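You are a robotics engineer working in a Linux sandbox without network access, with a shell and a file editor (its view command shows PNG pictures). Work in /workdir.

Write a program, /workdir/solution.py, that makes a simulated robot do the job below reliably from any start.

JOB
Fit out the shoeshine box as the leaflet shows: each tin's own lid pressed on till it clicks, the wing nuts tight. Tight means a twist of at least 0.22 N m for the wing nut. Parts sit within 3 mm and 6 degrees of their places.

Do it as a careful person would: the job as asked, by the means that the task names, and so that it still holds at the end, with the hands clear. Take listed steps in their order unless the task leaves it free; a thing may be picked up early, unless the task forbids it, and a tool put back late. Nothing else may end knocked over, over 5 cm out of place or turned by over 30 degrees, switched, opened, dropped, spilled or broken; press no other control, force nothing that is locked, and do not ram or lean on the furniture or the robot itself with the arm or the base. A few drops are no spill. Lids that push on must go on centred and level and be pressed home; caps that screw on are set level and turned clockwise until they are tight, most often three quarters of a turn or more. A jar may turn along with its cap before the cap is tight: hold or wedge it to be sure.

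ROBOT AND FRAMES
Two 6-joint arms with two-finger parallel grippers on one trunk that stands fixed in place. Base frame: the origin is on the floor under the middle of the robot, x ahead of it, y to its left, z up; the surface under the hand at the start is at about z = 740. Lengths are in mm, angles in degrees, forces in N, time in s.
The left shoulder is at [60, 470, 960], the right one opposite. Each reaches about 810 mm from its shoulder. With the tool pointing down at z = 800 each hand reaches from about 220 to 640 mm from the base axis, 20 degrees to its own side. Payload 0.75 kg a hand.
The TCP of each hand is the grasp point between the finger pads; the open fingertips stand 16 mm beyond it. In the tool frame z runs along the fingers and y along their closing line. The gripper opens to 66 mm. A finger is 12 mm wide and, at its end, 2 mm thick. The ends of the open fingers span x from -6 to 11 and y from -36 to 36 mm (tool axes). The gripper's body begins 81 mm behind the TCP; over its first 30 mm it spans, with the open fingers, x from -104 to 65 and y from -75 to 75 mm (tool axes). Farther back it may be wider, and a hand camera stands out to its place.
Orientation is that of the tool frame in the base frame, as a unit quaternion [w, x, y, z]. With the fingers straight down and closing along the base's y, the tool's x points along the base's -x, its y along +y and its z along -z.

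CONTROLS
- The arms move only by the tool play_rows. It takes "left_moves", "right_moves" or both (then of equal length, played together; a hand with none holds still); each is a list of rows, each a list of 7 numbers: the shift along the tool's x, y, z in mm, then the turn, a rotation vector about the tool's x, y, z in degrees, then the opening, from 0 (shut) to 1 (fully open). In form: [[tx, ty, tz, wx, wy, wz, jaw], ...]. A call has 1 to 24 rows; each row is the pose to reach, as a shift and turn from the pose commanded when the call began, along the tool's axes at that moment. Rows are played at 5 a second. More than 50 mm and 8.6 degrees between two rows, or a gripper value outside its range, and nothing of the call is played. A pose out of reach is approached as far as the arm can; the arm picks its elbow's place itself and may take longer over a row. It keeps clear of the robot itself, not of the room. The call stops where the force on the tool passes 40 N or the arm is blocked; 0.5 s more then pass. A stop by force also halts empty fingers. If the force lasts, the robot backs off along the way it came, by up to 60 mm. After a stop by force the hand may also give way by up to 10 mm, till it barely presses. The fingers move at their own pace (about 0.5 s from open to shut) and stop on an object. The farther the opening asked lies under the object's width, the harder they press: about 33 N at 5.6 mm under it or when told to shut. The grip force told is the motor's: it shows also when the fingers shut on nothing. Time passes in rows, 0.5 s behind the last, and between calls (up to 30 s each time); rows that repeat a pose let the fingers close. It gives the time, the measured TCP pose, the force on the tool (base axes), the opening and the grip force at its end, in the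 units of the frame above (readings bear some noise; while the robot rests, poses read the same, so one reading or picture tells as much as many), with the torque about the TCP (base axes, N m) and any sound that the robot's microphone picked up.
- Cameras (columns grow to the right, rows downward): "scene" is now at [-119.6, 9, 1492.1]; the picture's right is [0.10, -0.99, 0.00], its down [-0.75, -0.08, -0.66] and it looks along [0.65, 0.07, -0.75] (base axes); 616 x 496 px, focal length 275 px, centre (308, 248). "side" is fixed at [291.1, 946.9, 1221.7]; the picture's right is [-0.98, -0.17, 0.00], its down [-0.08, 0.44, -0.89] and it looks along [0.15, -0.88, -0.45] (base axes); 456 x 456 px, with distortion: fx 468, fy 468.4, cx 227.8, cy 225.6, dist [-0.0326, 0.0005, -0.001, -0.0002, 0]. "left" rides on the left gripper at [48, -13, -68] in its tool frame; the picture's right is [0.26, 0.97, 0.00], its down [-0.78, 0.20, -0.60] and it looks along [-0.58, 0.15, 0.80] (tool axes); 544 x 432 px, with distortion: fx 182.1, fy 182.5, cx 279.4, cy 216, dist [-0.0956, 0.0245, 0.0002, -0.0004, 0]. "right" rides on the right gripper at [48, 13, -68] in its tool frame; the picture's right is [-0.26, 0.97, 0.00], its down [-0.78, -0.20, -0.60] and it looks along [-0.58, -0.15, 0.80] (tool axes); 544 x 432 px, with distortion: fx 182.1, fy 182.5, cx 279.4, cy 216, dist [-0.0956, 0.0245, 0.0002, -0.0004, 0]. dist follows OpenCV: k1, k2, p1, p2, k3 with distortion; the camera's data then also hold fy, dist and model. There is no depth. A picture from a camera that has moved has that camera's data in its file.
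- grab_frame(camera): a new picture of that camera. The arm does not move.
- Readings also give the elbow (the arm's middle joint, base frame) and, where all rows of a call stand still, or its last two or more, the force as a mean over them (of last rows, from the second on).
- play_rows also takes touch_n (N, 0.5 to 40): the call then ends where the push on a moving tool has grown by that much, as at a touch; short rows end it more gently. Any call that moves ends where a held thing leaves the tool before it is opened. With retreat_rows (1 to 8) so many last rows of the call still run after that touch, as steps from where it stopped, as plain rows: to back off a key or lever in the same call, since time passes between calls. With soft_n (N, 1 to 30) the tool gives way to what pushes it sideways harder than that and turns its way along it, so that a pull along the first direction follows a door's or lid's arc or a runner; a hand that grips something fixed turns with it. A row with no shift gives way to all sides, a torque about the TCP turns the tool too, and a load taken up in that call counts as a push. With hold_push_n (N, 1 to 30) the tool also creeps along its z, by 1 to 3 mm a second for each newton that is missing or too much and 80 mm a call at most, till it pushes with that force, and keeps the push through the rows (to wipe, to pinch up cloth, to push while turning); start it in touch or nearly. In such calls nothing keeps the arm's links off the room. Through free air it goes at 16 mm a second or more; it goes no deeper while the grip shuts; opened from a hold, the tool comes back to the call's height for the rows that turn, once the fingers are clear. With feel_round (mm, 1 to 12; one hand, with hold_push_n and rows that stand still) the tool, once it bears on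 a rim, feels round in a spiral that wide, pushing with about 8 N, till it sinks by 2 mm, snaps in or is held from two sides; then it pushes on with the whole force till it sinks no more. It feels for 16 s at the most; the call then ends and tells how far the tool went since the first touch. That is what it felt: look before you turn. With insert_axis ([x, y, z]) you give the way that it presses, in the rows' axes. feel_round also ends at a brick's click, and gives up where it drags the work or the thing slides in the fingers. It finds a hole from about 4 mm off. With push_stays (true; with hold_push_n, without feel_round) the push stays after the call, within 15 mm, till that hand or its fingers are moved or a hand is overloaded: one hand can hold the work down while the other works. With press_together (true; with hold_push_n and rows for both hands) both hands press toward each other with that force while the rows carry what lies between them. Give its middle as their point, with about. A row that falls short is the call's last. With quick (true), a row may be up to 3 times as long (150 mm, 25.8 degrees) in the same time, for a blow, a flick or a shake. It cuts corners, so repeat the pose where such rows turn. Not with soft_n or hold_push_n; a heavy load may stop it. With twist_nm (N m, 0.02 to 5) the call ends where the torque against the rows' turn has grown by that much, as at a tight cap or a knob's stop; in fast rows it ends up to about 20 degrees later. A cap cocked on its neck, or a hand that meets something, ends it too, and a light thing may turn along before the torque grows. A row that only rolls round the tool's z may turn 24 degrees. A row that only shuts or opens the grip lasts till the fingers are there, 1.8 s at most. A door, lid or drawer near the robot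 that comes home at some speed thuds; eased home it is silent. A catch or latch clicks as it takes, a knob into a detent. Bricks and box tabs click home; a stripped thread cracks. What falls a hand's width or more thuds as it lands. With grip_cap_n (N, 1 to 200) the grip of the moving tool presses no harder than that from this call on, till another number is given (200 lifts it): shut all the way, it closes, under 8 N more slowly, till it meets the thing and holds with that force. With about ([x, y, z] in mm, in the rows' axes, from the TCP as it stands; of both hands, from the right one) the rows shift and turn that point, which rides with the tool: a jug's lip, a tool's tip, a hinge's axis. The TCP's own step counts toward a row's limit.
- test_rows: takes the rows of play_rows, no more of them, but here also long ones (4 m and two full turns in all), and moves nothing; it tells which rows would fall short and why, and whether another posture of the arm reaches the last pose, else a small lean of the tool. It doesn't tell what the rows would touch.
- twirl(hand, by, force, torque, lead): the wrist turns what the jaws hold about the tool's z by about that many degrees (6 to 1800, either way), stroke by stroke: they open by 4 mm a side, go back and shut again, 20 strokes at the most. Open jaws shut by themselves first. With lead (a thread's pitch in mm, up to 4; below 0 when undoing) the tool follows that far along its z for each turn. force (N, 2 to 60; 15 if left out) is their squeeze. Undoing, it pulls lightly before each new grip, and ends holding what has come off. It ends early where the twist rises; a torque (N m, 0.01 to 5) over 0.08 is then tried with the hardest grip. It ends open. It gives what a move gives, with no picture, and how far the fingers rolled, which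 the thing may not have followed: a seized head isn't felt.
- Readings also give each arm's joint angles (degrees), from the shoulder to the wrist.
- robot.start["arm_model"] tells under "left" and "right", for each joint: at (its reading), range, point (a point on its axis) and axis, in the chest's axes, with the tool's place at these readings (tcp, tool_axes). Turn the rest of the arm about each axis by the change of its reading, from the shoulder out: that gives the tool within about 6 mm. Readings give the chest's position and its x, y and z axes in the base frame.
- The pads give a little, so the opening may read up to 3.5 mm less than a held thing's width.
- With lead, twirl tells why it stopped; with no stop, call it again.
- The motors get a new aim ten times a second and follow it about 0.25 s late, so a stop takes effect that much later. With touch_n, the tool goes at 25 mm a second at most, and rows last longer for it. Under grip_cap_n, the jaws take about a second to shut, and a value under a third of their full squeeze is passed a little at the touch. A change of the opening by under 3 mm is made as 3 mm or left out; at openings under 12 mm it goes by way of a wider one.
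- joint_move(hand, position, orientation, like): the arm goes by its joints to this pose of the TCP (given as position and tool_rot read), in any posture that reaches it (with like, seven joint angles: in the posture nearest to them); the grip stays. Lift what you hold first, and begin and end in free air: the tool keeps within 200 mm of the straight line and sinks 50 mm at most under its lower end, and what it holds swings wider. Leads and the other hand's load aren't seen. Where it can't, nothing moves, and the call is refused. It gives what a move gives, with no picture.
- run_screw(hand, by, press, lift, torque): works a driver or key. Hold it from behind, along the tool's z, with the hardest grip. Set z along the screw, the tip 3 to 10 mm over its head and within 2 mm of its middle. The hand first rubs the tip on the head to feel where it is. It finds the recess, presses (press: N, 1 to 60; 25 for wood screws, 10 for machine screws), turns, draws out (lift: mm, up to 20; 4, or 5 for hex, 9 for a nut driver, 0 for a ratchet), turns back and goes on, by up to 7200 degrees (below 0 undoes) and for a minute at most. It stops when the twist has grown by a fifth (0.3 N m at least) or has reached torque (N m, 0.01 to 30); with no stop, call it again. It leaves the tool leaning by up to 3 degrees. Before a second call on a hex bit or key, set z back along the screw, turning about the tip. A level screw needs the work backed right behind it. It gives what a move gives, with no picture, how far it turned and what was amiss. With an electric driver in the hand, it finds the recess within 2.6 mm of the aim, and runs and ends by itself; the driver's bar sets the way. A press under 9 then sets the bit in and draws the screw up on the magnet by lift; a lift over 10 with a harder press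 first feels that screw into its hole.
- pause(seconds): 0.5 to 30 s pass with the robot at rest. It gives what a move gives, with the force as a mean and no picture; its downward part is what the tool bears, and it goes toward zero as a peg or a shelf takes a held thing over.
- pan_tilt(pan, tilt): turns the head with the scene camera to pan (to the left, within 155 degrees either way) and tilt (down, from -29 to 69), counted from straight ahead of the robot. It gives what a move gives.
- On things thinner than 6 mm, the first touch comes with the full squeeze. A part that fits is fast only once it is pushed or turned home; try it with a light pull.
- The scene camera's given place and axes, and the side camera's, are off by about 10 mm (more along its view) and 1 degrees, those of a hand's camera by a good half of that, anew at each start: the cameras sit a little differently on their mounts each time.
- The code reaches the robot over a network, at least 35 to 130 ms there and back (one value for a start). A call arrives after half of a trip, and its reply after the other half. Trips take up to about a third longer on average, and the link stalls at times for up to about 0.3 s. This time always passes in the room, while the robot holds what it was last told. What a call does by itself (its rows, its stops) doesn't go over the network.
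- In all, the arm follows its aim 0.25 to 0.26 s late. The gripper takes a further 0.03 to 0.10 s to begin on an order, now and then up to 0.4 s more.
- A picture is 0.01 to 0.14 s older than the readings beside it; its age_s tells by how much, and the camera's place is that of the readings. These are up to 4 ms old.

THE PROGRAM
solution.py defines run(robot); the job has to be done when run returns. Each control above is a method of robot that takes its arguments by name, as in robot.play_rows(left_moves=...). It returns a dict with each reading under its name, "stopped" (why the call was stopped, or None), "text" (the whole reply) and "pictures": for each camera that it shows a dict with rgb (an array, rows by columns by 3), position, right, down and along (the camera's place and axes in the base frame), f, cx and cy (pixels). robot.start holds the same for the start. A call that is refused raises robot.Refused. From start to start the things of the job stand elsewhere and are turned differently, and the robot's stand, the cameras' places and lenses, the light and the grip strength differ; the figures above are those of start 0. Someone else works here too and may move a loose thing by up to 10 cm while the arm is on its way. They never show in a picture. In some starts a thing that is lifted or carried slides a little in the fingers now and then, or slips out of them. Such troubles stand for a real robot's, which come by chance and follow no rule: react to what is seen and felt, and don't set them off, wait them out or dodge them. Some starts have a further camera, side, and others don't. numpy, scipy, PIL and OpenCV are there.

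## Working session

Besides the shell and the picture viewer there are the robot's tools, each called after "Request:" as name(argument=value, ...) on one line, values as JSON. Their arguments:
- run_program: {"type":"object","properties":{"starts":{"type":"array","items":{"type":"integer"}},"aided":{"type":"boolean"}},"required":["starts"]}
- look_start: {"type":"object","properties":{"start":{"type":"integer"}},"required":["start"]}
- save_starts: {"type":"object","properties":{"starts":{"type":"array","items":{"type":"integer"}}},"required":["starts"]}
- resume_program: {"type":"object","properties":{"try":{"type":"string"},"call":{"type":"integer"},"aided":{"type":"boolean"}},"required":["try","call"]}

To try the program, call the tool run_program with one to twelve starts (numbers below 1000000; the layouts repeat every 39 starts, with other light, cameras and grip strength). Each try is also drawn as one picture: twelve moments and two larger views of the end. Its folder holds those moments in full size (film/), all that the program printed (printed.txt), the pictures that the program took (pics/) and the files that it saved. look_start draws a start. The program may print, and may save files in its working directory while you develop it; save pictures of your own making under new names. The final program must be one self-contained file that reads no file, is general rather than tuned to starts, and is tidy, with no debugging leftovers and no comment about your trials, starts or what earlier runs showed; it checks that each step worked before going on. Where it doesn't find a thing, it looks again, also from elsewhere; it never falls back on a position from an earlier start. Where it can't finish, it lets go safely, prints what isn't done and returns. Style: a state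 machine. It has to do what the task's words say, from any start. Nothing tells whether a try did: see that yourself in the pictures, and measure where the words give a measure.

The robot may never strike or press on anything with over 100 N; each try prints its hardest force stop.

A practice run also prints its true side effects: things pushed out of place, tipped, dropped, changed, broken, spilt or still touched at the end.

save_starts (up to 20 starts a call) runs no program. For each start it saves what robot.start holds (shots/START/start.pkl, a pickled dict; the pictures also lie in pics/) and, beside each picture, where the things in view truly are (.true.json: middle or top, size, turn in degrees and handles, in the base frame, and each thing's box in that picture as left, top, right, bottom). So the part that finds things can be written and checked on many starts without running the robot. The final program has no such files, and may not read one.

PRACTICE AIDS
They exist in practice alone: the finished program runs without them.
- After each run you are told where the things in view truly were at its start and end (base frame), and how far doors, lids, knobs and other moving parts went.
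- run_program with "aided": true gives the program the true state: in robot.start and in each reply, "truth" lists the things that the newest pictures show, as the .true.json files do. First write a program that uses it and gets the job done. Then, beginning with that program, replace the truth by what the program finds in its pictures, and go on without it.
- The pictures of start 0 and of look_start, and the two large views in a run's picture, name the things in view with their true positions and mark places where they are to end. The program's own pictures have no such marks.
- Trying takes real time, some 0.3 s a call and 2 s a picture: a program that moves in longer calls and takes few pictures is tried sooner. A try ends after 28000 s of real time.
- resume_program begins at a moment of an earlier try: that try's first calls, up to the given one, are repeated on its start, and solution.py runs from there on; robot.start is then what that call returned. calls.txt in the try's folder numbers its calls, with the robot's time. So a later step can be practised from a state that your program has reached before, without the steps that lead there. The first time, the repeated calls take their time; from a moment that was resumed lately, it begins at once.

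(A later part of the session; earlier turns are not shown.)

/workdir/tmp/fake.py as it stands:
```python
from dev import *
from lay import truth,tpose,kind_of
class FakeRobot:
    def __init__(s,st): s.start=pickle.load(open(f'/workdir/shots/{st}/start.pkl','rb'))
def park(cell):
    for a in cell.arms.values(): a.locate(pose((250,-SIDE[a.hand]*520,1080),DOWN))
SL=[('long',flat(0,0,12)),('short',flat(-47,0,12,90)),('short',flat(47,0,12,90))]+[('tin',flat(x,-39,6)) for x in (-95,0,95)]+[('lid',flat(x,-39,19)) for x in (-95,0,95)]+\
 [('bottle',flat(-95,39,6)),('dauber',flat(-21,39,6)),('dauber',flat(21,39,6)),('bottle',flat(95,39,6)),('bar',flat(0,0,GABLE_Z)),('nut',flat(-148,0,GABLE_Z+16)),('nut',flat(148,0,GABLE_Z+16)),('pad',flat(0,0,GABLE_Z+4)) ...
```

```bash
cd /workdir && cat src/i_hands.py
```

```text
# ---------------------------------------------------------------- what the hands do

PARK = {hand: pose((250, -side * 520, 1080), DOWN) for hand, side in SIDE.items()}
ENTRY = {"long": 32, "short": 32, "tin": 7, "lid": 8, "bottle": 7, "dauber": 7, "bar": 28, "nut": 12, "pad": 12}
FEEL_PUSH = {"tin": 4, "bottle": 4, "bar": 6, "nut": 3, "pad": 6}
PECKS = [(0, 0)] * 3 + [(r * math.cos(2.4 * k), r * math.sin(2.4 * k)) for k, r in enumerate(np.linspace(0.6, 1.6, 10))]
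LID_TOP, PRESS_FORCES, NUDGE_FORCE = 10.4, (8, 16, 24, 30, 36), 5.0
SEATED = (0.8, 0.8, 0.3, 0.3, 0.3, 0.3)
ASKEW = {"long": (1, 0.5, 3, 0.3, 2, 0.2), "short": (1, 0.5, 3, 0.3, 4, 0.3), "bar": (1, 1, 4, 3, 2, 0.5), "pad": (3, 3, 3, 4, 4, 2)}
THREAD_START, TIGHT, STEADY_FORCE = 6.0, 0.4, 12.0


class Hands:
    """The moves of the job. Each checks that it worked and raises Trouble if it did not."""

    def __init__(self, cell, planner, finder, layout):
        self.cell, self.planner, self.finder, self.layout = cell, planner, finder, layout
        self.box, self.bar, self.helper = cell.first("box"), cell.first("bar"), None

    def park(self, but=None):
        self.helper = None
        for arm in sorted(self.cell.arms.values(), key=lambda arm: -arm.T[2, 3]):
            if arm is not but and norm(unstep(inv(PARK[arm.hand]) @ arm.read)) > 40:
                self.planner.travel(arm, arm.tool_at(joints_for(arm.hand, PARK[arm.hand])))

    def retreat(self, arm, height=45):
        """Draw a hand up and away from whatever it touches."""
        ways = (lifted(arm.T, height), lifted(arm.T, height / 2), arm.T @ pose((0, 0, -height)))
        path = next(filter(None, (arm.line(T, 8) for T in ways)), None)
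        if path:
            arm.follow(path)

    @staticmethod
    def check_hold(arm, grasp):
        if not max(grasp.width - 4, 1.2) < arm.width < grasp.width + 2.5:
            raise Trouble(f"the {arm.hand} hand has no proper hold")

    def near(self, thing):
        """The large things that help to place a hand near a thing."""
        return [t for t in (self.box, self.bar) if t is not thing and t.known and not isinstance(t.parent, Arm)
                and norm((t.T - thing.T)[:3, 3]) < 330]

    def watch(self, arm, thing):
        """Look at a thing at the box, with the other hand too if it helps; the box has to show where it is expected."""
        things = [self.box] + [self.bar] * (self.bar.seated and thing is not self.bar) + [thing]
        if not any([self.box in self.cell.look(eye, *things)[1] for eye in (arm, self.helper) if eye]):
            if self.helper or not arm.held:
                raise Trouble("the box is not where it was")
            self.call_helper(arm, thing)
            self.watch(arm, thing)

    def call_helper(self, arm, thing):
        """Bring the idle hand to where it sees the held thing's foot and its seat from another side."""
        if not self.helper:
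            foot = at(thing.T, (STUD_X * (thing is self.bar) * SIDE[arm.hand] * np.sign(thing.T[1, 0]), 0, 0))
            helper, T = self.planner.vantage(foot, [at(arm.T, arm.camera.local[:3, 3])])
            self.planner.travel(helper, T, FULL_OPENING)
            self.helper = helper

    @staticmethod
    def above(thing, hold, height):
        """The tool's pose over a grasp, with its fingertips so high above the thing."""
        tool = thing.T @ hold
        return lifted(tool, at(thing.T, thing.shape.points)[:, 2].max() - at(tool, PINCH)[2] + height)

    def approach(self, plan, thing):
        """Bring the open hand over a thing and look at it. Tells whether the plan's grasp still fits."""
        arm, hold, expected = plan.arm, plan.pick.twin @ plan.grasp.tool, thing.T
        self.planner.travel(arm, self.above(thing, hold, 28), plan.grasp.wide)
        view, shown = self.cell.look(arm, *self.near(thing), thing)
        if thing not in shown and not thing.parent and not self.finder.confirm(thing, view):
            raise Trouble(f"the {thing.name} is not where it was")
        q, obstacles = arm.joints(thing.T @ hold), self.planner.obstacles(arm, [thing])
        return (norm((thing.T - expected)[:3, 3]) < 20 and q is not None
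                and self.planner.clearance(arm, q, plan.grasp.wide, obstacles, 1) > 0)

    def pick(self, plan, thing):
        arm, hold = plan.arm, plan.pick.twin @ plan.grasp.tool
        arm.go(self.above(thing, hold, 9), 10)
        self.cell.look(arm, thing)
        arm.settle(self.above(thing, hold, 8), 2.0)
        arm.go(thing.T @ hold, 7)
        arm.settle(thing.T @ hold, 1.5)
        local = inv(arm.T) @ thing.T @ plan.pick.twin
        arm.grip(*[plan.grasp.width] * (plan.grasp.width > 12), SHUT)
        self.check_hold(arm, plan.grasp)
        lift, thing.seated = ENTRY[thing.kind] + 15 if thing.parent else 30, False
        thing.put(arm, local, 1, 1, 1.5, 2, 2, 1.5)
        arm.go(raised(arm.T, lift), 5)
        self.check_hold(arm, plan.grasp)
        self.cell.look(arm, thing)

    def stance_for(self, plan, thing):
        """The stance at a plan's goal for the thing as it now lies in the hand."""
        grasp = plan.grasp._replace(tool=inv(thing.local))
        return self.planner.placing(plan.arm, thing, grasp, plan.goal, 40.0) or plan.place

    def let_go(self, plan, thing, parent):
        """Unload the arm, open the fingers as far as there is room, and draw them up."""
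        arm, grasp = plan.arm, plan.grasp
        self.park(but=arm)
        obstacles = self.planner.obstacles(arm)
        openings = np.linspace(grasp.wide, grasp.loose, 5)
        arm.grip(SHUT)
        thing.hand_to(parent, 0.5, 0.5, 1, 1, 1, 0.5)
        arm.grip(next((o for o in openings if self.planner.clearance(arm, arm.q, o, obstacles, 2) > 1.5), grasp.loose))
        self.retreat(arm, 45)

    def set_down(self, plan, thing):
        """Stand the held thing on the table or on the bar."""
        arm = plan.arm
        place = plan.goal.T @ self.stance_for(plan, thing).twin
        self.planner.travel(arm, raised(place, 30) @ inv(thing.local))
        self.check_hold(arm, plan.grasp)
        self.cell.look(arm, *self.near(thing), thing)
        arm.go(raised(place, 6) @ inv(thing.local), 6)
        self.cell.look(arm, thing)
        arm.go(raised(place, -1.5) @ inv(thing.local), 2, free=False)
        self.check_hold(arm, plan.grasp)
        self.let_go(plan, thing, None)
        thing.put(None, flat(*thing.T[:2, 3], place[2, 3], yaw_of(thing.T)), self.finder.doubt(thing))
        self.cell.look(arm, thing)

    def lay_down(self, arm):
        """Get rid of the held thing just as it hangs in the hand, over a free spot or else where it is."""
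        thing = arm.held
        spots, costs = self.layout.spots(thing, [self.box.T] * self.box.known)
        lowest = at(thing.T, thing.shape.points)[:, 2].min()
        for goal in self.layout.few(spots, costs + np.linalg.norm(spots[:, :2] - thing.T[:2, 3], axis=1) / 100, 8):
            with contextlib.suppress(Trouble):
                self.planner.travel(arm, shifted(arm.T, np.r_[(goal.T - thing.T)[:2, 3], TABLE_Z + 20 - lowest]))
                arm.go(raised(arm.T, -20), 4, free=False)
                break
        arm.grip(FULL_OPENING)
        thing.lose()
        self.retreat(arm, 80)

    def hover(self, plan, thing, seat):
        """Bring the held thing just over its seat in the box, looking at both as it comes nearer."""
        arm, entry = plan.arm, ENTRY[thing.kind]

        def aim(height, swing=0):
            return self.box.T @ raised(seat, height) @ flat(0, 0, 0, swing) @ inv(thing.local)

        def room(swing):
            q = arm.joints(aim(entry + 24, swing))
            return -99 if q is None else self.planner.clearance(arm, q, arm.width, self.planner.obstacles(arm), 9, thing) - strain(q)

        swing = max((20, -20, 15, -15, 25, -25), key=room) if thing.kind == "long" else 0
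        self.planner.travel(arm, aim(max(entry + 24, 45), swing))
        for height, swing in [(entry + 14, swing)] * bool(swing) + [(entry + 12, 0), (entry + 4, 0)]:
            self.check_hold(arm, plan.grasp)
            self.watch(arm, thing)
            arm.go(aim(height, swing), 5)

    def height(self, thing, seat):
        return (inv(self.box.T @ seat) @ thing.T)[2, 3]

    def sink(self, plan, thing, seat, floor):
        """Lower the held thing into its seat down to floor: straight if it goes, else feeling or pecking for it."""
        arm, entry = plan.arm, ENTRY[thing.kind]
        for count, peck in enumerate(PECKS[:4] if thing.kind in FEEL_PUSH else PECKS):
            def aim(height):
                return self.box.T @ shifted(seat, (*peck, height)) @ inv(thing.local)
            if count or thing.kind == "dauber":
                with contextlib.suppress(Trouble):
                    self.call_helper(arm, thing)
            self.watch(arm, thing)
            arm.settle(aim(max(entry + 2.5, floor)))
            if floor > entry - 3:
                return arm.go(aim(floor), 1.5, free=False)
            for stop in sorted({max(floor, entry - 4.5), floor}, reverse=True):
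                arm.go(aim(stop), 1.5 if stop > entry - 8 else 3, free=False)
                if self.height(thing, seat) > stop + 2.5:
                    break
            if self.height(thing, seat) > floor + 2.5 and thing.kind in FEEL_PUSH:
                arm.follow([arm.q] * 2, hold_push_n=FEEL_PUSH[thing.kind], feel_round=3, insert_axis=(-arm.T[2, :3]).tolist())
            self.check_hold(arm, plan.grasp)
            self.watch(arm, thing)
            if self.height(thing, seat) < floor + 3:
                return None
            arm.go(raised(arm.T, entry + 4 - self.height(thing, seat)), 3)
        raise Trouble(f"the {thing.name} does not go in")

    def slot_in(self, plan, divider, seat):
        """Lower a divider while both its ends sway across their slots; with both of them caught, push it home."""
        arm, entry = plan.arm, ENTRY[divider.kind]

        def aim(height, one=0.0, other=0.0):
            yaw = math.degrees((one - other) / 2 / divider.shape.high[0])
            return self.box.T @ seat @ flat(0, (one + other) / 2, height, yaw) @ inv(divider.local)

        for sway in (1.5, 2.2, 2.2):
            self.watch(arm, divider)
            arm.settle(aim(entry + 3), 0.7)
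            path = [arm.joints(aim(entry + 1 - k / 4, sway * math.sin(k / 1.9), sway * math.cos(k / 1.9))) for k in range(36)]
            if any(q is None for q in path):
                break
            arm.follow(path, free=False)
            self.check_hold(arm, plan.grasp)
            self.watch(arm, divider)
            ends = at(inv(self.box.T @ seat) @ divider.T, corners(vec(-1, 1) * divider.shape.high[0], [0], [0]))
            if ends[:, 2].max() < entry - 1.5:
                arm.go(raised(arm.T, -1.5 - ends[:, 2].mean()), 3, free=False)
                self.watch(arm, divider)
                if self.height(divider, seat) < 4:
                    return
            arm.go(raised(arm.T, entry + 8 - self.height(divider, seat)), 3)
        raise Trouble(f"the {divider.name} does not go in")

    def insert(self, plan, thing):
        stance = self.stance_for(plan, thing)
        seat = plan.goal.local @ stance.twin
        self.hover(plan, thing, seat)
        if thing.kind in DIVIDERS:
            self.slot_in(plan, thing, seat)
        else:
            self.sink(plan, thing, seat, stance.drop)
        self.let_go(plan, thing, self.box)
        thing.put(self.box, seat, *SEATED)

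    def look_at(self, point, views):
        """One more view of a point, from another side than these."""
        arm, T = self.planner.vantage(point, [view.frame().T[:3, 3] for view in views])
        self.park(but=arm)
        self.planner.travel(arm, T, FULL_OPENING)
        return self.cell.look(arm, *[t for t in (self.box, self.bar) if t.known and (t is self.box or t.seated)])

    def verify(self, thing, seat):
        """Measure how a thing has come to lie in the box; from more sides, unless it plainly is in its seat."""
        thing.put(self.box, seat, *SEATED)
        top = at(thing.T, EZ * thing.shape.high[2])
        arm = next((arm for arm in self.cell.arms.values() if norm(arm.T[:3, 3] - top) < 130), None)
        view, shown = self.cell.look(arm, self.box) if arm else self.look_at(top, [])
        if self.box not in shown:
            raise Trouble("the box is not where it was")
        views, doubt = [view], ASKEW.get(thing.kind, (4, 4, 2, 7, 7, 0))
        while True:
            seated = self.finder.rate(thing, self.box, seat, SEATED, views)[0]
            askew, local = self.finder.rate(thing, self.box, raised(seat, 3), doubt, views)
            askew -= (0.11 if len(views) == 1 else 0.05) + 0.25 * ((inv(seat) @ local)[2, 3] < -0.7)
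            if seated > max(askew, 0.85) or len(views) == 3:
                break
            views.append(self.look_at(top, views)[0])
        if max(seated, askew) < 0.72:
            thing.lose()
            raise Trouble(f"the {thing.name} is not in its place")
        thing.put(self.box, seat if seated > askew else local, *SEATED)
        self.finder.follow_up(views, [thing])

    def touch(self, thing, point, busy=None):
        """Set the shut fingertips of the free hand that gets there best on a point of a thing. Gives that arm."""
        stances = [(stance, arm) for arm in self.cell.arms.values()
                   if arm is not busy and (stance := self.planner.poke(arm, thing, point))]
        if not stances:
            raise Trouble(f"no fingertip gets at the {thing.name}")
        stance, arm = min(stances, key=lambda pair: pair[0].cost)
        ground = thing.parent or thing
        tool = inv(ground.T) @ stance.tool
        if not busy:
            self.park(but=arm)
        self.planner.travel(arm, raised(ground.T @ tool, 40), SHUT)
        self.cell.look(arm, ground)
        arm.go(raised(ground.T @ tool, 6), 7)
        arm.settle(raised(ground.T @ tool, 4), 1.2)
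        arm.go(ground.T @ tool, 2, free=False)
        return arm

    def press(self, lid):
        """Press a lid straight down, harder and harder, till it clicks."""
        arm, known = self.touch(lid, (0, 0, LID_TOP)), len(self.cell.sounds)
        touch = arm.q
        for force in PRESS_FORCES:
            stopped = arm.follow([arm.bearing(touch, -EZ * share * force) for share in (0.85, 1, 1)], free=False)["stopped"]
            if stopped or self.cell.sounds[known:]:
                break
        if not stopped:
            arm.follow([arm.bearing(touch, -EZ * share * force) for share in (0.6, 0.2)], free=False)
        self.retreat(arm)

    def nudge(self, thing, way):
        """Draw a thing along way, with a fingertip pressed lightly on its top. Gives the arm that did it."""
        lead = (thing.T[:3, :3].T @ unit(way))[:2] * 6 * (thing.kind in ROUND_KINDS)
        arm = self.touch(thing, np.r_[lead, thing.shape.high[2]])
        path = [arm.q] * 2 + (arm.line(shifted(arm.T, way), max(1.5, norm(way) / 20)) or [])
        arm.follow([arm.bearing(q, -EZ * NUDGE_FORCE) for q in path], free=False)
        self.retreat(arm)
        return arm

    def start_nut(self, plan, nut):
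        """Set the held nut on its stud with the wrist wound back, and turn it under a light push."""
        arm = plan.arm
        seats = [plan.goal.local @ twin for twin in TWINS["tin"]]
        rolls = [(abs(SIDE[arm.hand] * q[5] + 155), k) for k, seat in enumerate(seats)
                 if (q := arm.joints(self.box.T @ seat @ inv(nut.local))) is not None]
        if not rolls:
            raise Trouble("the stud is out of reach")
        seat = seats[min(rolls)[1]]
        self.hover(plan, nut, seat)
        self.sink(plan, nut, seat, THREAD_START)
        self.park(but=arm)
        while SIDE[arm.hand] * arm.q[5] < 100:
            before = arm.q[5]
            reply = arm.roll(65, 6.5, -nut.local[:3, 2], about=nut.local[:3, 3].tolist(), hold_push_n=3, twist_nm=0.3)
            if reply["stopped"] or abs(arm.q[5] - before) < 30:
                break
        self.check_hold(arm, plan.grasp)
        height = self.height(nut, seat)
        self.let_go(plan, nut, self.box)
        nut.put(self.box, flat(*seat[:2, 3], seat[2, 3] + height, yaw_of(nut.local)), 0.3, 0.3, 1, 0.5, 0.5, 3)
        self.watch(arm, nut)

    def straddle(self, arm, nut):
        """The tool's pose with a finger on either side of a nut's hub, between its wings, the wrist wound back."""
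        axis = flat(*nut.T[:3, 3], yaw_of(nut.T))
        tools = [axis @ pose((0, 0, 22), rz(yaw) @ DOWN) @ pose((-1, 0, 0)) for yaw in (-20, 160)]
        rolls = [(abs(SIDE[arm.hand] * q[5] + 60), k) for k, T in enumerate(tools) if (q := arm.joints(T)) is not None]
        if not rolls:
            raise Trouble("the stud is out of reach")
        return tools[min(rolls)[1]]

    def screw(self, nut):
        """Run a started nut down by its wings, half a turn a stroke, and tighten it."""
        arm = min(self.cell.arms.values(), key=lambda arm: reach(arm, nut.T[:3, 3]))
        self.planner.travel(arm, raised(self.straddle(arm, nut), 24), 50)
        idle = []
        for _ in range(16):
            self.watch(arm, nut)
            tool = self.straddle(arm, nut)
            turn_back = SIDE[arm.hand] * (arm.joints(tool)[5] - arm.q[5])
            if abs(turn_back) > 20:
                arm.roll(turn_back, 20)
            arm.settle(tool, 0.8)
            arm.grip(20)
            begin = arm.q[5]
            reply = arm.roll(min(215, 160 - SIDE[arm.hand] * begin), 10, twist_nm=0.15)
            tight = bool(reply["stopped"]) and self.tighten(arm, float(np.median(idle or [0.12])))
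            idle += [] if reply["stopped"] else [arm.twist]
            turned = SIDE[arm.hand] * (arm.q[5] - begin)
            nut.local = nut.local @ flat(0, 0, -turned / 430, min(0, 35 - turned))
            nut.loosen(0, 0, 0.3, 0, 0, 8)
            arm.roll(-8, 8)
            arm.grip(50)
            if self.helper:
                self.retreat(self.helper)
                self.park(but=arm)
            if tight:
                self.retreat(arm, 35)
                self.watch(arm, nut)
                return
            arm.roll(8 - turned, 20)
        raise Trouble("the nut does not tighten")

    def tighten(self, arm, idle):
        """Turn on in small steps till the twist is well above that of the wrist alone."""
        twists = [abs(arm.twist) - abs(idle)]
        while len(twists) < 50 and SIDE[arm.hand] * arm.q[5] < 165:
            if np.mean(twists[-2:]) >= TIGHT:
                return True
            if not self.helper and sum(twist > 0.12 for twist in twists) > 15:
                self.steady(arm)
            arm.roll(1.0 if twists[-1] > 0.12 else 2.5, 5)
            twists.append(abs(arm.twist) - abs(idle))
        return False

    def steady(self, arm):
        """Keep the box from turning along with a nut: the other hand bears on the far end of the bar."""
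        helper = self.touch(self.bar, (105 * SIDE[arm.hand] * np.sign(self.bar.T[1, 0]), 0, BAR_HEIGHT), arm)
        helper.follow([helper.bearing(helper.q, -EZ * STEADY_FORCE)] * 2, free=False)
        self.helper = helper

    def pinch_stud(self, arm, x, lean):
        def tool(height):
            return raised(self.layout.stud_tool(arm, self.box.T, x, lean), height)
        self.planner.travel(arm, tool(40), 30)
        self.cell.look(arm, self.box)
        arm.go(tool(22), 8)
        self.cell.look(arm, self.box)
        arm.go(tool(0), 6)
        arm.settle(tool(0), 1.0)
        arm.grip(SHUT)
        self.check_hold(arm, STUD_GRASP)

    def haul(self, haul):
        """Take the box by its two studs and set it down at its new place."""
        (near, near_x), (far, far_x) = haul.near, haul.far
        leans = self.layout.stud_leans(near, near_x, haul.pull + self.layout.carry(haul.pull[-1], haul.goal))
        self.pinch_stud(near, near_x, leans[0])
        if len(haul.pull) > 1:
            near.follow(self.layout.stud_path(near, near_x, haul.pull, leans), free=False)
            self.box.put(None, haul.pull[-1], 4, 6, 3, 1, 1.5, 2)
            self.check_hold(near, STUD_GRASP)
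            self.cell.look(None, self.box)
            self.cell.look(near, self.box)
        poses = [self.box.T] + self.layout.carry(self.box.T, haul.goal)
        far_leans = self.layout.stud_leans(far, far_x, poses)
        self.pinch_stud(far, far_x, far_leans[0])
        leans = self.layout.stud_leans(near, near_x, poses, [leans[len(haul.pull) - 1]])
        self.cell.play({near: (self.layout.stud_path(near, near_x, poses, leans), SHUT),
                        far: (self.layout.stud_path(far, far_x, poses, far_leans), SHUT)}, False)
        self.box.put(None, haul.goal, 4, 4, FLAT, FLAT, FLAT, 1.5)
        self.cell.play({arm: ([arm.q], 30) for arm in (near, far)}, False)
        for arm in (near, far):
            self.retreat(arm, 40)
            self.cell.look(arm, self.box)
```

```bash
cd /workdir && cat src/j_job.py src/z_dev.py; cat exp/dbg.py exp/full.py exp/dv.py
```

```text
# ---------------------------------------------------------------- the job

COLOURS = ("black", "brown", "neutral")
THINGS = [("leaflet", "leaflet", None), ("box", "box", None), ("footrest bar", "bar", None), ("foot pad", "pad", None),
          ("pad's rest", "rest", None), ("rack", "rack", None), ("long divider", "long", None),
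          *[("short divider", "short", None)] * 2, *[(f"{c}-capped bottle", "bottle", c) for c in ("blue", "red")],
          *[(f"{c} {kind}", kind, c) for c in COLOURS for kind in ("tin", "lid")],
          *[("dauber", "dauber", None)] * 2, *[("wing nut", "nut", None)] * 2]
LEAFLET = [("long", None, flat(0, 0, DECK_Z)),
           *[("short", None, flat(x, 0, DECK_Z, 90)) for x in (-CROSS_X, CROSS_X)],
           *[(kind, colour, flat(x, -ROW_Y, z)) for kind, z in (("tin", POCKET_Z), ("lid", POCKET_Z + 14))
             for colour, x in zip(COLOURS, (-POCKET_X, 0, POCKET_X))],
           ("bottle", "blue", flat(-POCKET_X, ROW_Y, POCKET_Z)),
           *[("dauber", None, flat(x, ROW_Y, POCKET_Z)) for x in (-DAUBER_X, DAUBER_X)],
           ("bottle", "red", flat(POCKET_X, ROW_Y, POCKET_Z)),
           ("bar", None, flat(0, 0, GABLE_Z)),
           *[("nut", None, flat(x, 0, GABLE_Z + BAR_HEIGHT)) for x in (-STUD_X, STUD_X)],
           ("pad", None, flat(0, 0, GABLE_Z + BAR_HEIGHT - PEG_LENGTH))]
DROPS = {"tin": range(0, 19, 2), "lid": range(8, 19, 2), "pad": (0, 3, 6)}
LAST_GRASPS = {"nut": pinches((0, 0, 4), 16.5, 14, most=0)}
SLIDING_KINDS = ("bar", "pad")
MOST_TROUBLES = 4


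class State(enum.Enum):
    SURVEY = enum.auto()
    LOOK_OVER = enum.auto()
    SEARCH = enum.auto()
    PLAN = enum.auto()
    MOVE_BOX = enum.auto()
    SLIDE = enum.auto()
    APPROACH = enum.auto()
    PICK = enum.auto()
    SET_DOWN = enum.auto()
    INSERT = enum.auto()
    VERIFY = enum.auto()
    CHECK = enum.auto()
    NUDGE = enum.auto()
    PRESS = enum.auto()
    SCREW = enum.auto()
    RECOVER = enum.auto()
    FINISH = enum.auto()
    DONE = enum.auto()


class Task:
    """One part's place in the box, and how far the work on it has come."""

    def __init__(self, box, kind, colour, seat):
        self.kind, self.colour, self.seat = kind, colour, seat
        self.goal = Goal(box, seat, DROPS.get(kind, (0,)), LAST_GRASPS.get(kind))
        self.thing, self.done, self.troubles, self.nudges, self.presses, self.first_sound = None, False, 0, 0, 0, 0

    def suits(self, thing):
        return (thing.kind, thing.colour) == (self.kind, self.colour)


class Job:
    """The state machine: each state is the method of its name, which gives the next state."""

    def __init__(self, robot):
        self.cell = Cell(robot)
        self.planner, self.finder = Planner(self.cell), Finder(self.cell)
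        self.things = [self.cell.add(*entry) for entry in THINGS]
        self.layout, self.box = Layout(self.cell, self.planner), self.cell.first("box")
        self.hands = Hands(self.cell, self.planner, self.finder, self.layout)
        self.tasks = [Task(self.box, *entry) for entry in LEAFLET]
        self.state, self.box_place, self.haul = State.SURVEY, None, None
        self.thing, self.leg, self.origin, self.tries = None, None, None, 0

    @property
    def task(self):
        return next((task for task in self.tasks if not task.done), self.tasks[-1])

    def run(self):
        while self.state is not State.DONE:
            self.state = self.advance()

    def advance(self):
        try:
            return getattr(self, self.state.name.lower())()
        except (Trouble, self.cell.robot.Refused) as trouble:
            print(f"{self.state.name}: {trouble}")
            self.task.troubles += 1
            if self.state is State.FINISH:
                return State.DONE
            return State.RECOVER if self.task.troubles <= MOST_TROUBLES + 3 else State.FINISH

    def survey(self):
        """Clear the head's view, find the large things, and look at all the table with both hands."""
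        paths = {arm: self.planner.sweep(arm, arm.q, arm.joints(PARK[arm.hand])) for arm in self.cell.arms.values()}
        length = max(map(len, paths.values()))
        self.cell.play({arm: (path + path[-1:] * (length - len(path)), FULL_OPENING) for arm, path in paths.items()})
        self.cell.robot.pan_tilt(pan=0, tilt=48)
        views = [self.cell.picture()]
        for arm in self.cell.arms.values():
            for T in vantages(arm):
                arm.follow(self.planner.sweep(arm, arm.q, arm.joints(T)))
                views.append(self.cell.picture(arm))
            arm.follow(self.planner.sweep(arm, arm.q, paths[arm][-1]))
        self.finder.take_bearings(views)
        self.finder.find_all(self.things, views)
        return State.PLAN

    def look_over(self):
        self.hands.park()
        self.finder.refresh()
        return State.PLAN

    def search(self):
        """Look for what is missing with both hands, from other places each time."""
        views = []
        for arm in self.cell.arms.values():
            for T in vantages(arm, 1.0):
                with contextlib.suppress(Trouble):
                    self.planner.travel(arm, T, FULL_OPENING)
                    views.append(self.cell.picture(arm))
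                    self.finder.follow_up(views[-1:], [self.box, self.finder.table])
            self.hands.park()
        self.finder.find_all([t for t in self.things if t.local is None], views + [self.cell.picture()])
        if not self.box.known or not (self.task.thing or self.spares()):
            raise Trouble("a part is missing")
        return State.PLAN

    def spares(self):
        return [t for t in self.things if t.known and not t.seated and self.task.suits(t)]

    def plan(self):
        """Decide what is to be moved next, and how."""
        if self.leg and self.leg.arm.held:
            return self.plan_held()
        if self.task.done or self.task.troubles > MOST_TROUBLES:
            return State.FINISH
        if not self.box.known or not (self.task.thing or self.spares()):
            return State.SEARCH
        if not self.box_is_set:
            return self.plan_box()
        if self.task.thing:
            return State.VERIFY
        self.thing = min(self.spares(), key=lambda thing: norm((thing.T - self.task.goal.T)[:3, 3]) + 500 * (not thing.parent))
        if self.task.kind == "lid":
            tin = next(task.thing for task in self.tasks if (task.kind, task.colour) == ("tin", self.task.colour))
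            self.task.goal.local = flat(*(tin.local[:2, 3] + 0.4 * (self.task.seat - tin.local)[:2, 3]), self.task.seat[2, 3])
        self.leg = self.layout.route(self.thing, self.task.goal)
        if self.leg is None:
            self.task.troubles += 0.5
            self.thing, self.leg = self.layout.make_way(self.thing, self.task.goal)
        if self.leg is None and self.thing.kind in SLIDING_KINDS and not self.thing.parent:
            return State.SLIDE
        if self.leg is None:
            self.finder.forget(self.thing)
            raise Trouble(f"there is no way to bring the {self.thing.name}")
        return State.APPROACH

    @property
    def box_is_set(self):
        return (self.box.known and self.box_place is not None
                and norm(unstep(inv(self.box_place) @ self.box.T) * vec(1, 1, 1, 3, 3, 3)) < 25)

    def plan_held(self):
        """A part that is still in a hand gets a second try; after that it is put down and taken anew."""
        if self.tries < 2 and self.box_is_set and self.leg.goal.parent:
            return State.INSERT
        self.leg = self.layout.put_away(self.leg.arm, self.thing, self.leg.grasp, self.origin) or self.leg
        return State.INSERT if self.leg.goal.parent else State.SET_DOWN

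    def plan_box(self):
        """Choose where the box is to stand; whatever is in its way is moved first."""
        stuck = collections.Counter()
        for landing in self.layout.landings()[:400]:
            if any(stuck[thing] > 1 for thing in landing.blockers) or stuck.total() > 12:
                continue
            if not self.tasks[0].done and not self.admits_divider(landing):
                continue
            stays = np.array_equal(landing.T, self.box.T)
            self.haul = None if stays else self.layout.haul(landing.T)
            pull = [self.box.T] if stays else self.haul.pull
            blockers = landing.blockers + [t for t in self.layout.touched(pull[1:], 5) if t.kind in GRASPS]
            if blockers:
                self.thing = min(blockers, key=lambda thing: thing.kind == "bar")
                self.leg = self.layout.aside(self.thing, [self.box.T, landing.T] + pull[-1:] * (self.thing.kind != "bar"))
                if self.leg:
                    return State.APPROACH
                stuck[self.thing] += 1
            elif not stays:
                return State.MOVE_BOX
            else:
                self.box_place = self.box.T
                if self.box.T[1, 0] > 0 and not self.tasks[0].done:
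                    self.tasks[1:3] = sorted(self.tasks[1:3], key=lambda task: -task.goal.T[1, 3])
                return State.PLAN
        self.thing = next((thing for thing in stuck if thing.kind in SLIDING_KINDS), None)
        if self.thing:
            return State.SLIDE
        raise Trouble("there is no room for the box")

    def admits_divider(self, landing):
        """Whether a hand could take the long divider from the rack and put it in, were the box at a landing."""
        with contextlib.ExitStack() as stack:
            stack.enter_context(self.box.imagined(None, landing.T))
            for thing in landing.blockers:
                stack.enter_context(thing.imagined(None, None))
            return self.layout.direct(self.cell.first("long"), self.tasks[0].goal, 12.0) is not None

    def move_box(self):
        self.hands.haul(self.haul)
        return State.LOOK_OVER

    def slide(self):
        """Slide a part that no hand can take where it lies to where one can, and find it again."""
        self.task.troubles += 0.5
        arm = self.hands.nudge(self.thing, self.layout.way_in(self.thing))
        arm.grip(FULL_OPENING)
        self.finder.confirm(self.thing, self.cell.picture(arm))
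        return State.LOOK_OVER

    def approach(self):
        if self.hands.approach(self.leg, self.thing):
            return State.PICK
        self.task.troubles += 0.5
        self.hands.retreat(self.leg.arm)
        return State.PLAN

    def pick(self):
        self.origin, self.tries = Goal(self.thing.parent, self.thing.local), 0
        self.hands.pick(self.leg, self.thing)
        return State.INSERT if self.leg.goal.parent else State.SET_DOWN

    def set_down(self):
        self.hands.set_down(self.leg, self.thing)
        return State.LOOK_OVER

    def insert(self):
        self.tries += 1
        self.task.first_sound = len(self.cell.sounds)
        if self.thing.kind == "nut":
            self.hands.start_nut(self.leg, self.thing)
        else:
            self.hands.insert(self.leg, self.thing)
        if self.leg.goal is not self.task.goal:
            return State.LOOK_OVER
        self.task.thing, self.thing.seated = self.thing, True
        return State.VERIFY

    def verify(self):
        if self.task.kind == "nut":
            return State.SCREW
        self.hands.verify(self.task.thing, self.task.goal.local)
        return State.CHECK

    def misfit(self, task):
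        """How far a task's part is from its seat: sideways, in height, and tilted."""
        off = inv(task.seat) @ task.thing.local
        return norm(off[:2, 3]), off[2, 3], tilt_of(off)

    @property
    def clicked(self):
        return any("snap" in sound for sound in self.cell.sounds[self.task.first_sound:])

    def check(self):
        """See that the part sits in its place, and go on to press it home if it is a lid."""
        task = self.task
        aside, high, tilt = self.misfit(task)
        if aside > 3 or high > 2.5 + (task.kind == "lid") or tilt > 4.5:
            if task.kind in ("tin", "lid") and aside < 12 and task.nudges < 4:
                return State.NUDGE
            task.thing.seated = False
            raise Trouble(f"the {task.thing.name} does not sit right")
        if task.kind == "lid" and not self.clicked:
            if task.presses < 2:
                return State.PRESS
            print(f"no click was heard from the {task.thing.name}")
        task.done = True
        return State.LOOK_OVER

    def nudge(self):
        """A lid that hangs on its tin's rim has to go toward its high side; a tin has to go toward its pocket."""
        task, thing = self.task, self.task.thing
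        task.nudges += 1
        way = (task.goal.T - thing.T)[:3, 3] * vec(1, 1, 0)
        if task.kind == "lid" and norm(way) < 6:
            way = unit(thing.T[:3, 2] * vec(1, 1, 0)) * (4 if self.clicked or task.nudges == 3 else -4)
        self.hands.nudge(thing, way + 2 * unit(way))
        return State.VERIFY

    def press(self):
        self.task.presses += 1
        self.hands.press(self.task.thing)
        return State.VERIFY

    def screw(self):
        self.hands.screw(self.task.thing)
        self.task.done = True
        return State.LOOK_OVER

    def recover(self):
        """Draw the hands back. A part that has left the fingers has to be looked for."""
        if self.task.thing and not self.task.thing.seated:
            self.task.thing = None
        for arm in self.cell.arms.values():
            held = arm.held
            if held and arm.width < max(self.leg.grasp.width - 6, 1.2):
                held.lose()
            if self.planner.clearance(arm, arm.q, arm.width, self.planner.obstacles(arm), 15, arm.held) < 15:
                if not arm.held:
                    arm.grip(min(FULL_OPENING, arm.width + 8))
                self.hands.retreat(arm)
        return State.LOOK_OVER

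    def finish(self):
        left = [f"{task.colour or ''} {task.kind}".strip() for task in self.tasks if not task.done]
        print("not done: " + ", ".join(left) if left else "the box is fitted out")
        for arm in self.cell.arms.values():
            if arm.held:
                self.hands.lay_down(arm)
        self.hands.park()
        return State.DONE


def run(robot):
    Job(robot).run()


# ================================================================ DEV ONLY
import pickle, time, traceback, os, glob, sys
LOG = []
np.set_printoptions(precision=2, suppress=True, linewidth=200)
def _strip(o):
    o = dict(o)
    if 'pictures' in o: o['pictures'] = {k: {a: b for a, b in v.items() if a != 'rgb'} for k, v in o['pictures'].items() if k != 'side'}
    return o
class Rec:
    def __init__(s, r):
        s._r = r; s.start = dict(r.start); s.Refused = r.Refused; LOG.append(('start', {}, _strip(r.start))); s.seen = {}; s.last_truth = []; s.clock = 0; s.note(r.start)
    def note(s, o):
        if o.get('truth'): s.last_truth = o['truth']
        if 'clock' in o: s.clock = o['clock']
    def __getattr__(s, n):
        f = getattr(s._r, n)
        def g(**k):
            o = f(**k); LOG.append((n, k, _strip(o))); s.note(o)
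            extra = [l for l in o['text'].split('\n') if l and not l.startswith(('clock', 'left_', 'right_', 'chest', 'head pan', 'left joints allow', 'right joints allow', 'taken', 'stops so far'))]
            if o.get('stopped') or extra: say('   !!', n, o.get('stopped'), extra)
            return o
        return g
BASE = [0]
TRACE = []
def note(*a):
    if not TRACE: TRACE.append(open('trace.txt', 'w'))
    _print(*a, file=TRACE[0], flush=True)
_print = print
def print(*a, **k):
    _print('[%d]' % (BASE[0] + len(LOG) - 1), *a, **k); note('>>>', *a)
def say(*a): note('[%d]' % (BASE[0] + len(LOG) - 1), *a)
class _P(pickle.Pickler):
    def persistent_id(s, o):
        if o is Stance or o is Plan or o is Haul or o is Landing: return 'class ' + o.__name__
        if isinstance(o, State): return 'state ' + o.name
        if isinstance(o, Rec): return 'robot'
        if isinstance(o, type) and globals().get(o.__name__) is o and o.__module__ == __name__: return 'class ' + o.__name__
        if isinstance(o, Shape):
            for k, v in SHAPES.items():
                if v is o: return 'shape ' + k
class _U(pickle.Unpickler):
    def persistent_load(s, i):
        return s.robot if i == 'robot' else State[i[6:]] if i.startswith('state') else globals()[i[6:]] if i.startswith('class') else SHAPES[i[6:]]
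def keep(state, label=''):
    n = BASE[0] + len(LOG) - 1
    with open('ck_%04d.pkl' % n, 'wb') as f: _P(f).dump(state)
    if label: say('checkpoint', label)
def restore(robot, tryname, n):
    BASE[0] = n
    u = _U(open('/workdir/runs/%s/ck_%04d.pkl' % (tryname, n), 'rb')); u.robot = robot
    return u.load()
def run(robot):
    t = time.time(); c = time.process_time()
    try: main(Rec(robot))
    except BaseException: traceback.print_exc(file=sys.stdout)
    finally:
        print('calls', len(LOG), 'real %.0f cpu %.0f' % (time.time() - t, time.process_time() - c))
        pickle.dump(LOG, open('log.pkl', 'wb')); pickle.dump((BASE[0], ITEMS), open('items.pkl', 'wb'))
def kind_of(n):
    for w in ('box', 'long', 'short', 'lid', 'tin', 'bottle', 'dauber', 'bar', 'pad', 'nut'):
        if w in n: return w
def tpose(t): return flat(t['centre'][0], t['centre'][1], t['foot_top_z'][0], t['yaw'])
ITEMS = []
_measure = Cell.measure
def _logged(self, view, thing, *a, **k):
    fr = thing.frame().seen_from(view.frame())
    item = dict(call=view.call, name=thing.name, kind=thing.kind, T0=fr.T, spread=self.filter.spread(fr), cam=view.frame().T, held=isinstance(thing.parent, Arm),
                arm=view.arm and (view.arm.width, inv(view.frame().T) @ view.arm.T), others=[(t.kind, inv(view.frame().T) @ t.T) for t in self.things if t.known and t is not thing])
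    f = _measure(self, view, thing, *a, **k)
    item.update(T=f and f.T, score=f and f.score); ITEMS.append(item)
    return f
Cell.measure = _logged
_picture = Cell.picture
def _numbered(self, *a, **k):
    v = _picture(self, *a, **k); v.call = BASE[0] + len(LOG) - 1; return v
Cell.picture = _numbered
def fs(f): return '-' if f is None else '%.2f/%.0f%s'%(f.score,f.amount,'W' if f.doubt[0]>1 else '')
def f1(v): return '('+' '.join('%.1f'%x for x in v)+')'
JOB=[None]
def true_of(job,thing):
    """truth of the thing: relative to box when in it"""
    R=job.cell.robot; c=at(thing.T,thing.shape.middle)
    ts=[t for t in R.last_truth if kind_of(t['name'])==thing.kind and (thing.colour is None or thing.colour in t['name'])]
    if not ts: return ''
    t=min(ts,key=lambda t:norm(vec(*t['centre'])-c)); b=[t for t in R.last_truth if 'box' in t['name']]
    if b and thing.parent is not None: return 'true in box %s tilt %s'%(f1(at(inv(tpose(b[0])),vec(*t['centre'][:2],t['foot_top_z'][0]))),t['tilt'])
    return 'true %s yaw %s tilt %s'%(t['centre'],t['yaw'],t['tilt'])
_advance=Job.advance
def _adv(self):
    JOB[0]=self; s=self.state; t=time.process_time()
    if s.name in('PLAN','INSERT','VERIFY','MOVE_BOX','RECOVER'): keep(self)
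    n=BASE[0]+len(LOG)-1; r=_advance(self); x=''
    if s.name=='PLAN' and r.name=='APPROACH':
        p=self.leg; x='%s at %s -> %s %s cost %.1f lean %.0f drop %s'%(self.thing.name,f1(self.thing.T[:3,3]),'box' if p.goal.parent else f1(p.goal.T[:3,3]),p.arm.hand,p.cost,180-tilt_of(p.grasp.tool),p.place.drop)
    if r.name=='MOVE_BOX': x='%s %.0f -> %s %.0f pull %d'%(f1(self.box.T[:2,3]),yaw_of(self.box.T),f1(self.haul.goal[:2,3]),yaw_of(self.haul.goal),len(self.haul.pull))
    if s.name=='MOVE_BOX' and self.box.known: x='%s %.1f %s'%(f1(self.box.T[:2,3]),yaw_of(self.box.T),true_of(self,self.box))
    if s.name in('SURVEY','LOOK_OVER','SEARCH'): x='missing %s'%[t.name for t in self.things if not t.known]*any(not t.known for t in self.things)
    if s.name in('VERIFY','SET_DOWN','SCREW','SLIDE') and self.thing.known: x='%s %s'%(f1(self.misfit(self.task)) if self.task.thing and self.task.thing.known else f1(self.thing.T[:3,3]),true_of(self,self.thing))
    note('== [%d-%d] t%.0f cpu%.0f %s -> %s %s'%(n,BASE[0]+len(LOG)-1,self.cell.robot.clock,time.process_time()-t,s.name,r.name,x))
    return r
Job.advance=_adv
_m2=Cell.measure
FITS=[]
def _m3(self,view,thing,*a,**k):
    f=_m2(self,view,thing,*a,**k); FITS.append((thing,f)); return f
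Cell.measure=_m3
_look=Cell.look
def _lk(self,arm,*things):
    del FITS[:]; before=things[-1].local; r=_look(self,arm,*things); th=things[-1]; j=JOB[0]; x=''
    if j and th.parent and j.leg and th is j.thing and j.leg.goal.parent:
        o=inv(j.leg.goal.T)@th.T
        if norm(o[:2,3])<20: x='seat %s tilt %.1f'%(f1(o[:3,3]),tilt_of(o))
    say('  look',arm.hand[0] if arm else 'h',' '.join(t.kind+' '+fs(f) for t,f in FITS),'d',f1(unstep(inv(before)@th.local)),x,'w%.1f'%arm.width if arm else '')
    return r
Cell.look=_lk
_ver=Hands.verify
def _vf(self,th,b):
    del RATES[:]
    try: _ver(self,th,b)
    finally: say('  verify',th.kind,' '.join('%.2f'%r for r in RATES),'d',th.known and f1(unstep(inv(b)@th.local)))
RATES=[]
_rate=Finder.rate
def _rt(self,*a):
    r=_rate(self,*a); RATES.append(r[0]); return r
Finder.rate=_rt
Hands.verify=_vf
_find_all=Finder.find_all
def _fa(self,things,views,near=None):
    miss=[t for t in things if not t.known]; _find_all(self,things,views,near)
    if miss and JOB[0] and JOB[0].state.name!='SURVEY': say('  refind',[(t.name,t.known and f1(t.T[:2,3])) for t in miss])
Finder.find_all=_fa
_tighten=Hands.tighten
def _tg(self,arm,idle):
    t0,q0=arm.twist,arm.q[5]; r=_tighten(self,arm,idle); say('  tighten idle %.2f from %.2f to %.2f in %.0f deg'%(idle,t0,arm.twist,arm.q[5]-q0),r); return r
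Hands.tighten=_tg
def upgrade(job):
    job.finder.ghosts=getattr(job.finder,'ghosts',[])
    job.cell.sounds=getattr(job.cell,'sounds',[])
    job.hands.helper=getattr(job.hands,'helper',None)
    for t in job.cell.things: t.last=getattr(t,'last',None)
    for t in job.tasks:
        for k,v in dict(seat=t.goal.local,nudges=0,presses=0,first_sound=0).items():
            if not hasattr(t,k): setattr(t,k,v)
    return job
def main(robot): Job(robot).run()
def main(robot):
    job=upgrade(restore(robot,'033_start45',107)); JOB[0]=job; H=job.hands; plan=job.leg; th=job.thing; arm=plan.arm
    stance=H.stance_for(plan,th); seat=plan.goal.local@stance.twin
    H.hover(plan,th,seat)
    for dy,yaw in [(0,0),(1,0),(-1,0),(0,.8),(0,-.8),(1.5,.5),(-1.5,.5),(0,0)]:
        say('--- try',dy,yaw); n=len(LOG)
        try: H.slot_in(plan,th,seat@flat(0,dy,0,yaw)); r='ok'
        except Trouble as t: r=str(t)
        print(dy,yaw,r,'calls',len(LOG)-n,true_of(job,th))
        arm.go(raised(arm.T,42-H.height(th,seat)),3)
```

```bash
cd /workdir && cat tmp/m4.py | head -50; cat tmp/ed.py; cat dev.py | head -70; time ./py tmp/m4.py "[0,3,13,18,33]" 2>&1 | tail -40
```

```text
from fake import *
W={**pickle.load(open('tmp/worlds0.pkl','rb')),**pickle.load(open('tmp/worlds1.pkl','rb'))}
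def make(st):
    job=Job(FakeRobot(0)); park(job.cell); w=list(W[st]); kinds=[k for k,_,_ in w]
    if 'rack' not in kinds:
        L=[T for k,c,T in w if k=='long'][0]; S=np.mean([T[:3,3] for k,c,T in w if k in('long','short')],0); w.append(('rack',None,flat(*S[:2],740,yaw_of(L))))
    pz=[t for t in truth(st) if 'pad' in t['name']][0]
    if pz['tilt']==0: w=[(k,c,flat(*T[:2,3],pz['foot_top_z'][0],yaw_of(T)) if k=='pad' else T) for k,c,T in w]
    for k,c,T in w:
        t=next((t for t in job.cell.things if (t.kind,t.colour)==(k,c) and not t.known),None)
        if t: t.put(None,T,np.zeros(6))
    return job
def sim(st,stop=None):
    t0=time.time(); job=make(st); out='%d '%st
    for n in range(70):
        try: s=job.plan()
        except Trouble as e:
            out+='FAIL(%s) '%e
            if stop: return job
            if not job.box_is_set: break
            s=State.CHECK; job.task.thing=job.thing; job.thing.put(job.box,job.task.seat,np.zeros(6)); job.thing.seated=True
        if s is State.FINISH: break
        if s is State.SEARCH: out+='missing-%s '%job.task.kind; job.task.done=True
        if s is State.SLIDE:
            w=job.layout.way_in(job.thing); st_=[job.planner.poke(a,job.thing,(0,0,job.thing.shape.high[2])) for a in job.layout.arms]
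            out+='DRAW%s%s '%(w[:2],[s and round(s.cost) for s in st_]); job.thing.local=shifted(job.thing.T,w)
        if s is State.MOVE_BOX:
            h=job.haul; L=job.layout; c=L.carry(h.pull[-1],h.goal); out+='BOX(%.0f,%.0f,%.0f)%s'%(*h.goal[:2,3],yaw_of(h.goal),'p'*(len(h.pull)>1))
            for (a,x),ps in ((h.near,h.pull+c),(h.far,h.pull[-1:]+c)):
                try: L.stud_leans(a,x,ps)
                except Trouble: out+='FAIL '
            job.box.local=h.goal; out+=' '
        if s is State.APPROACH:
            p,t=job.leg,job.thing; out+=('' if job.box_is_set else '~')+t.kind[:2]+'%s%.0f'%(p.arm.hand[0].upper(),p.cost)+('d%d'%p.place.drop if p.place.drop>8 else '')
            t.put(p.goal.parent,p.goal.local@p.place.twin,np.zeros(6))
            if p.goal is job.task.goal: t.seated=True; job.task.thing=t; s=State.CHECK; out+=' '
            else: out+='>'
        if s is State.CHECK: job.task.done=True
    print(out,'%.0fs'%(time.time()-t0),flush=True)
if __name__=='__main__':
    for st in eval(sys.argv[1]): sim(st)
def sub(path, a, b):
    path='/workdir/src/'+path if '/' not in path else '/workdir/'+path
    s=open(path).read(); assert s.count(a)>=1, (path,a[:80]); open(path,'w').write(s.replace(a,b,1))
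def cut(path, a, b, new):
    """replace from the start of a up to (not including) b"""
    path='/workdir/src/'+path if '/' not in path else '/workdir/'+path
    s=open(path).read(); i=s.index(a); j=s.index(b,i+1) if b else len(s); open(path,'w').write(s[:i]+new+s[j:])
import glob,pickle,sys,os,json,time
for _f in sorted(glob.glob(os.environ.get('SRC','/workdir/src')+'/[a-y]_*.py')): exec(compile(open(_f).read(),_f,'exec'))
sys.path.insert(0,'/workdir/tmp')
from mont import mont
np.set_printoptions(precision=2,suppress=True,linewidth=190)
def rp(o,h):
    q=o[h+'_tool_rot']; return pose(o[h+'_position'],Rotation.from_quat([q[1],q[2],q[3],q[0]]).as_matrix())
def load(run): return pickle.load(open(glob.glob(f'/workdir/runs/{run}*/log.pkl')[0],'rb'))
def canvas(view,s=3,gamma=0.8):
    a=(255*(view.rgb[:,:,::-1]/255)**gamma).astype(np.uint8)
    return cv2.resize(a,None,fx=s,fy=s,interpolation=cv2.INTER_CUBIC)
def draw(im,view,shape,T,screens=(),col=(0,255,0)):
    s=im.shape[1]/view.width
    rows=seen_pieces(view,shape,T,screens)[0]
    a=view.project(at(T,rows[:,:3]-rows[:,3:6]*.6)); b=view.project(at(T,rows[:,:3]+rows[:,3:6]*.6))
    for p,q in zip(a,b): cv2.line(im,tuple(np.rint(((p+.5)*s-.5)*16).astype(int)),tuple(np.rint(((q+.5)*s-.5)*16).astype(int)),col,1,cv2.LINE_AA,4)
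    return im
def flip(im): return cv2.rotate(im,cv2.ROTATE_180)
def adj(T):
    R=T[:3,:3]; A=np.zeros((6,6)); A[:3,:3]=R; A[3:,3:]=R; A[:3,3:]=skew(T[:3,3])@R*math.pi/180; return A
def refine(build,P,free,items,iters=6,verbose=True,blurs=(1.5,1.2,1.0,0.8,0.7,0.7)):
    """items: list of dict(view,T,screens[,spread]); refines params P[free] and poses jointly"""
    for it in range(iters):
        cache={}
        def shapes(kw):
            key=tuple(kw.items())
            if key not in cache: cache[key]=(build(**P,**kw),[build(**{**P,n:P[n]+0.003},**kw) for n in free])
            return cache[key]
        n=len(free); H=np.eye(n)/3.0**2; g=np.zeros(n); keep=[]; tot=0; cnt=0
        for I in items:
            v,T=I['view'],I['T']; shape,alt=shapes(I.get('kw',{}))
            rows,idx=seen_pieces(v,shape,T,I.get('screens',()))
            if len(rows)<6: keep.append(None); continue
            e=Edges(v,rows,T,4); eye=inv(T)[:3,3]
            base=shape.pieces(eye)[0]
            Jp=[]
            for a in alt:
                r2=a.pieces(eye)[0] if len(a.cones) else a.rows
                Jp.append(((r2[idx,:3]-rows[:,:3])/0.003*e.slopes).sum(1) if len(r2)==len(base) else np.zeros(len(rows)))
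            Jp=np.array(Jp).T.reshape(len(rows),n)
            off,tr=e.nearest(np.zeros(6),blurs[min(it,len(blurs)-1)]); w=tr*e.weights/0.7**2
            A=(e.jacobian*w[:,None]).T@e.jacobian+np.linalg.inv(I.get('spread',np.eye(6)*25)); B=(e.jacobian*w[:,None]).T@Jp; b=(e.jacobian*w[:,None]).T@off
            if 'T0' in I: b=b-np.linalg.inv(I['spread'])@unstep(inv(I['T0'])@T)
            Ai=np.linalg.inv(A); H+=(Jp*w[:,None]).T@Jp-B.T@Ai@B; g+=(Jp*w[:,None]).T@off-B.T@Ai@b; keep.append((Ai,B,b))
            tot+=tr@e.weights; cnt+=e.weights.sum()
        d=np.linalg.solve(H,g)*1.3
        for k,nm in enumerate(free): P[nm]+=d[k]
        for I,K in zip(items,keep):
            if K: I['T']=I['T']@step(K[0]@(K[2]-K[1]@d))
    sd=np.sqrt(np.diag(np.linalg.inv(H)))
    if verbose: print('score %.3f'%(tot/cnt),' '.join(f'{n}={P[n]:.2f}({s:.2f})' for n,s in zip(free,sd)))
    return P
def pic(path):
    d=json.load(open(path+'.json')); d['rgb']=cv2.imread(path+'.png')[:,:,::-1]; return View(d)
def pics(run,base=0):
    """call number -> picture path (without extension)"""
    d=glob.glob(f'/workdir/runs/{run}*')[0]; log=load(run)
    calls=[base+i for i,c in enumerate(log) if c[0]=='grab_frame']
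    fs=sorted(glob.glob(d+'/pics/*.png'),key=lambda f:int(os.path.basename(f).split('_')[0]))
    return dict(zip(calls[::-1],[f[:-4] for f in fs[::-1]]))
def sheet(ims,cols,out='/workdir/tmp/a.png'):
    h=max(a.shape[0] for a in ims); w=max(a.shape[1] for a in ims)
    ims=[cv2.copyMakeBorder(a,0,h-a.shape[0],0,w-a.shape[1],0) for a in ims]
    while len(ims)%cols: ims.append(ims[0]*0)
    cv2.imwrite(out,np.vstack([np.hstack(ims[i:i+cols]) for i in range(0,len(ims),cols)]))
def label(im,t): im=im.copy(); cv2.putText(im,str(t),(3,16),0,.55,(0,255,255),1); return im
class _U(pickle.Unpickler):
    def persistent_load(s, i): return None if i=='robot' else State[i[6:]] if i.startswith('state') else globals()[i[6:]] if i.startswith('class') else SHAPES[i[6:]]
def ck(run,n): return _U(open(glob.glob(f'/workdir/runs/{run}*/ck_{n:04d}.pkl')[0],'rb')).load()
0 ~liL0>BOX(450,-20,-85) loR1 shR2 shR0 tiL6 tiL4 tiL0>tiR6 liL1 liL16d16 liL0>liR1 boL0 daR1 daR1 boL6 baR1 FAIL(there is no way to bring the wing nut) nuR2 paR2  54s
3 BOX(440,70,-90) loR5 shR2>shL0 shR3 tiL6 tiL0 tiL6 liL1 liL0 liL1 boL0 daR4 daR3 boL3 baL0 nuR0>nuL1 nuR1 paR6  18s
13 ~nuR0>~baL0>BOX(420,20,-80) loR1 shR4 shR0 tiL6 tiL1 tiL9d10 liL1 liL0 liL5d10 boL7 daR2 daR1 boL3 baL1 nuR6>nuL3 nuR1>nuR1 paR2  27s
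18 ~boL0>~tiL0>~baL1>BOX(420,10,-85)p loR1 shR3 shR0 tiL6 tiL0 tiL9d10 liL1 liL0 liL6d10 boL0 daR2 daR2 boL3 baL1 nuL3 nuR1 missing-pad  22s
33 ~liL0>~nuR0>~baL0>BOX(420,30,-80) loR2 shR3 shR0 tiL6 tiL0 tiL8d10 liL4 liL0 liL3 boL0 daR2 daR1 boL3 baL0 nuR5>nuL3 nuR2 DRAW[-30.31 -17.5 ][None, 4] paR9>paR2  39s
real	2m40.288s
user	2m38.310s
sys	0m0.358s
```

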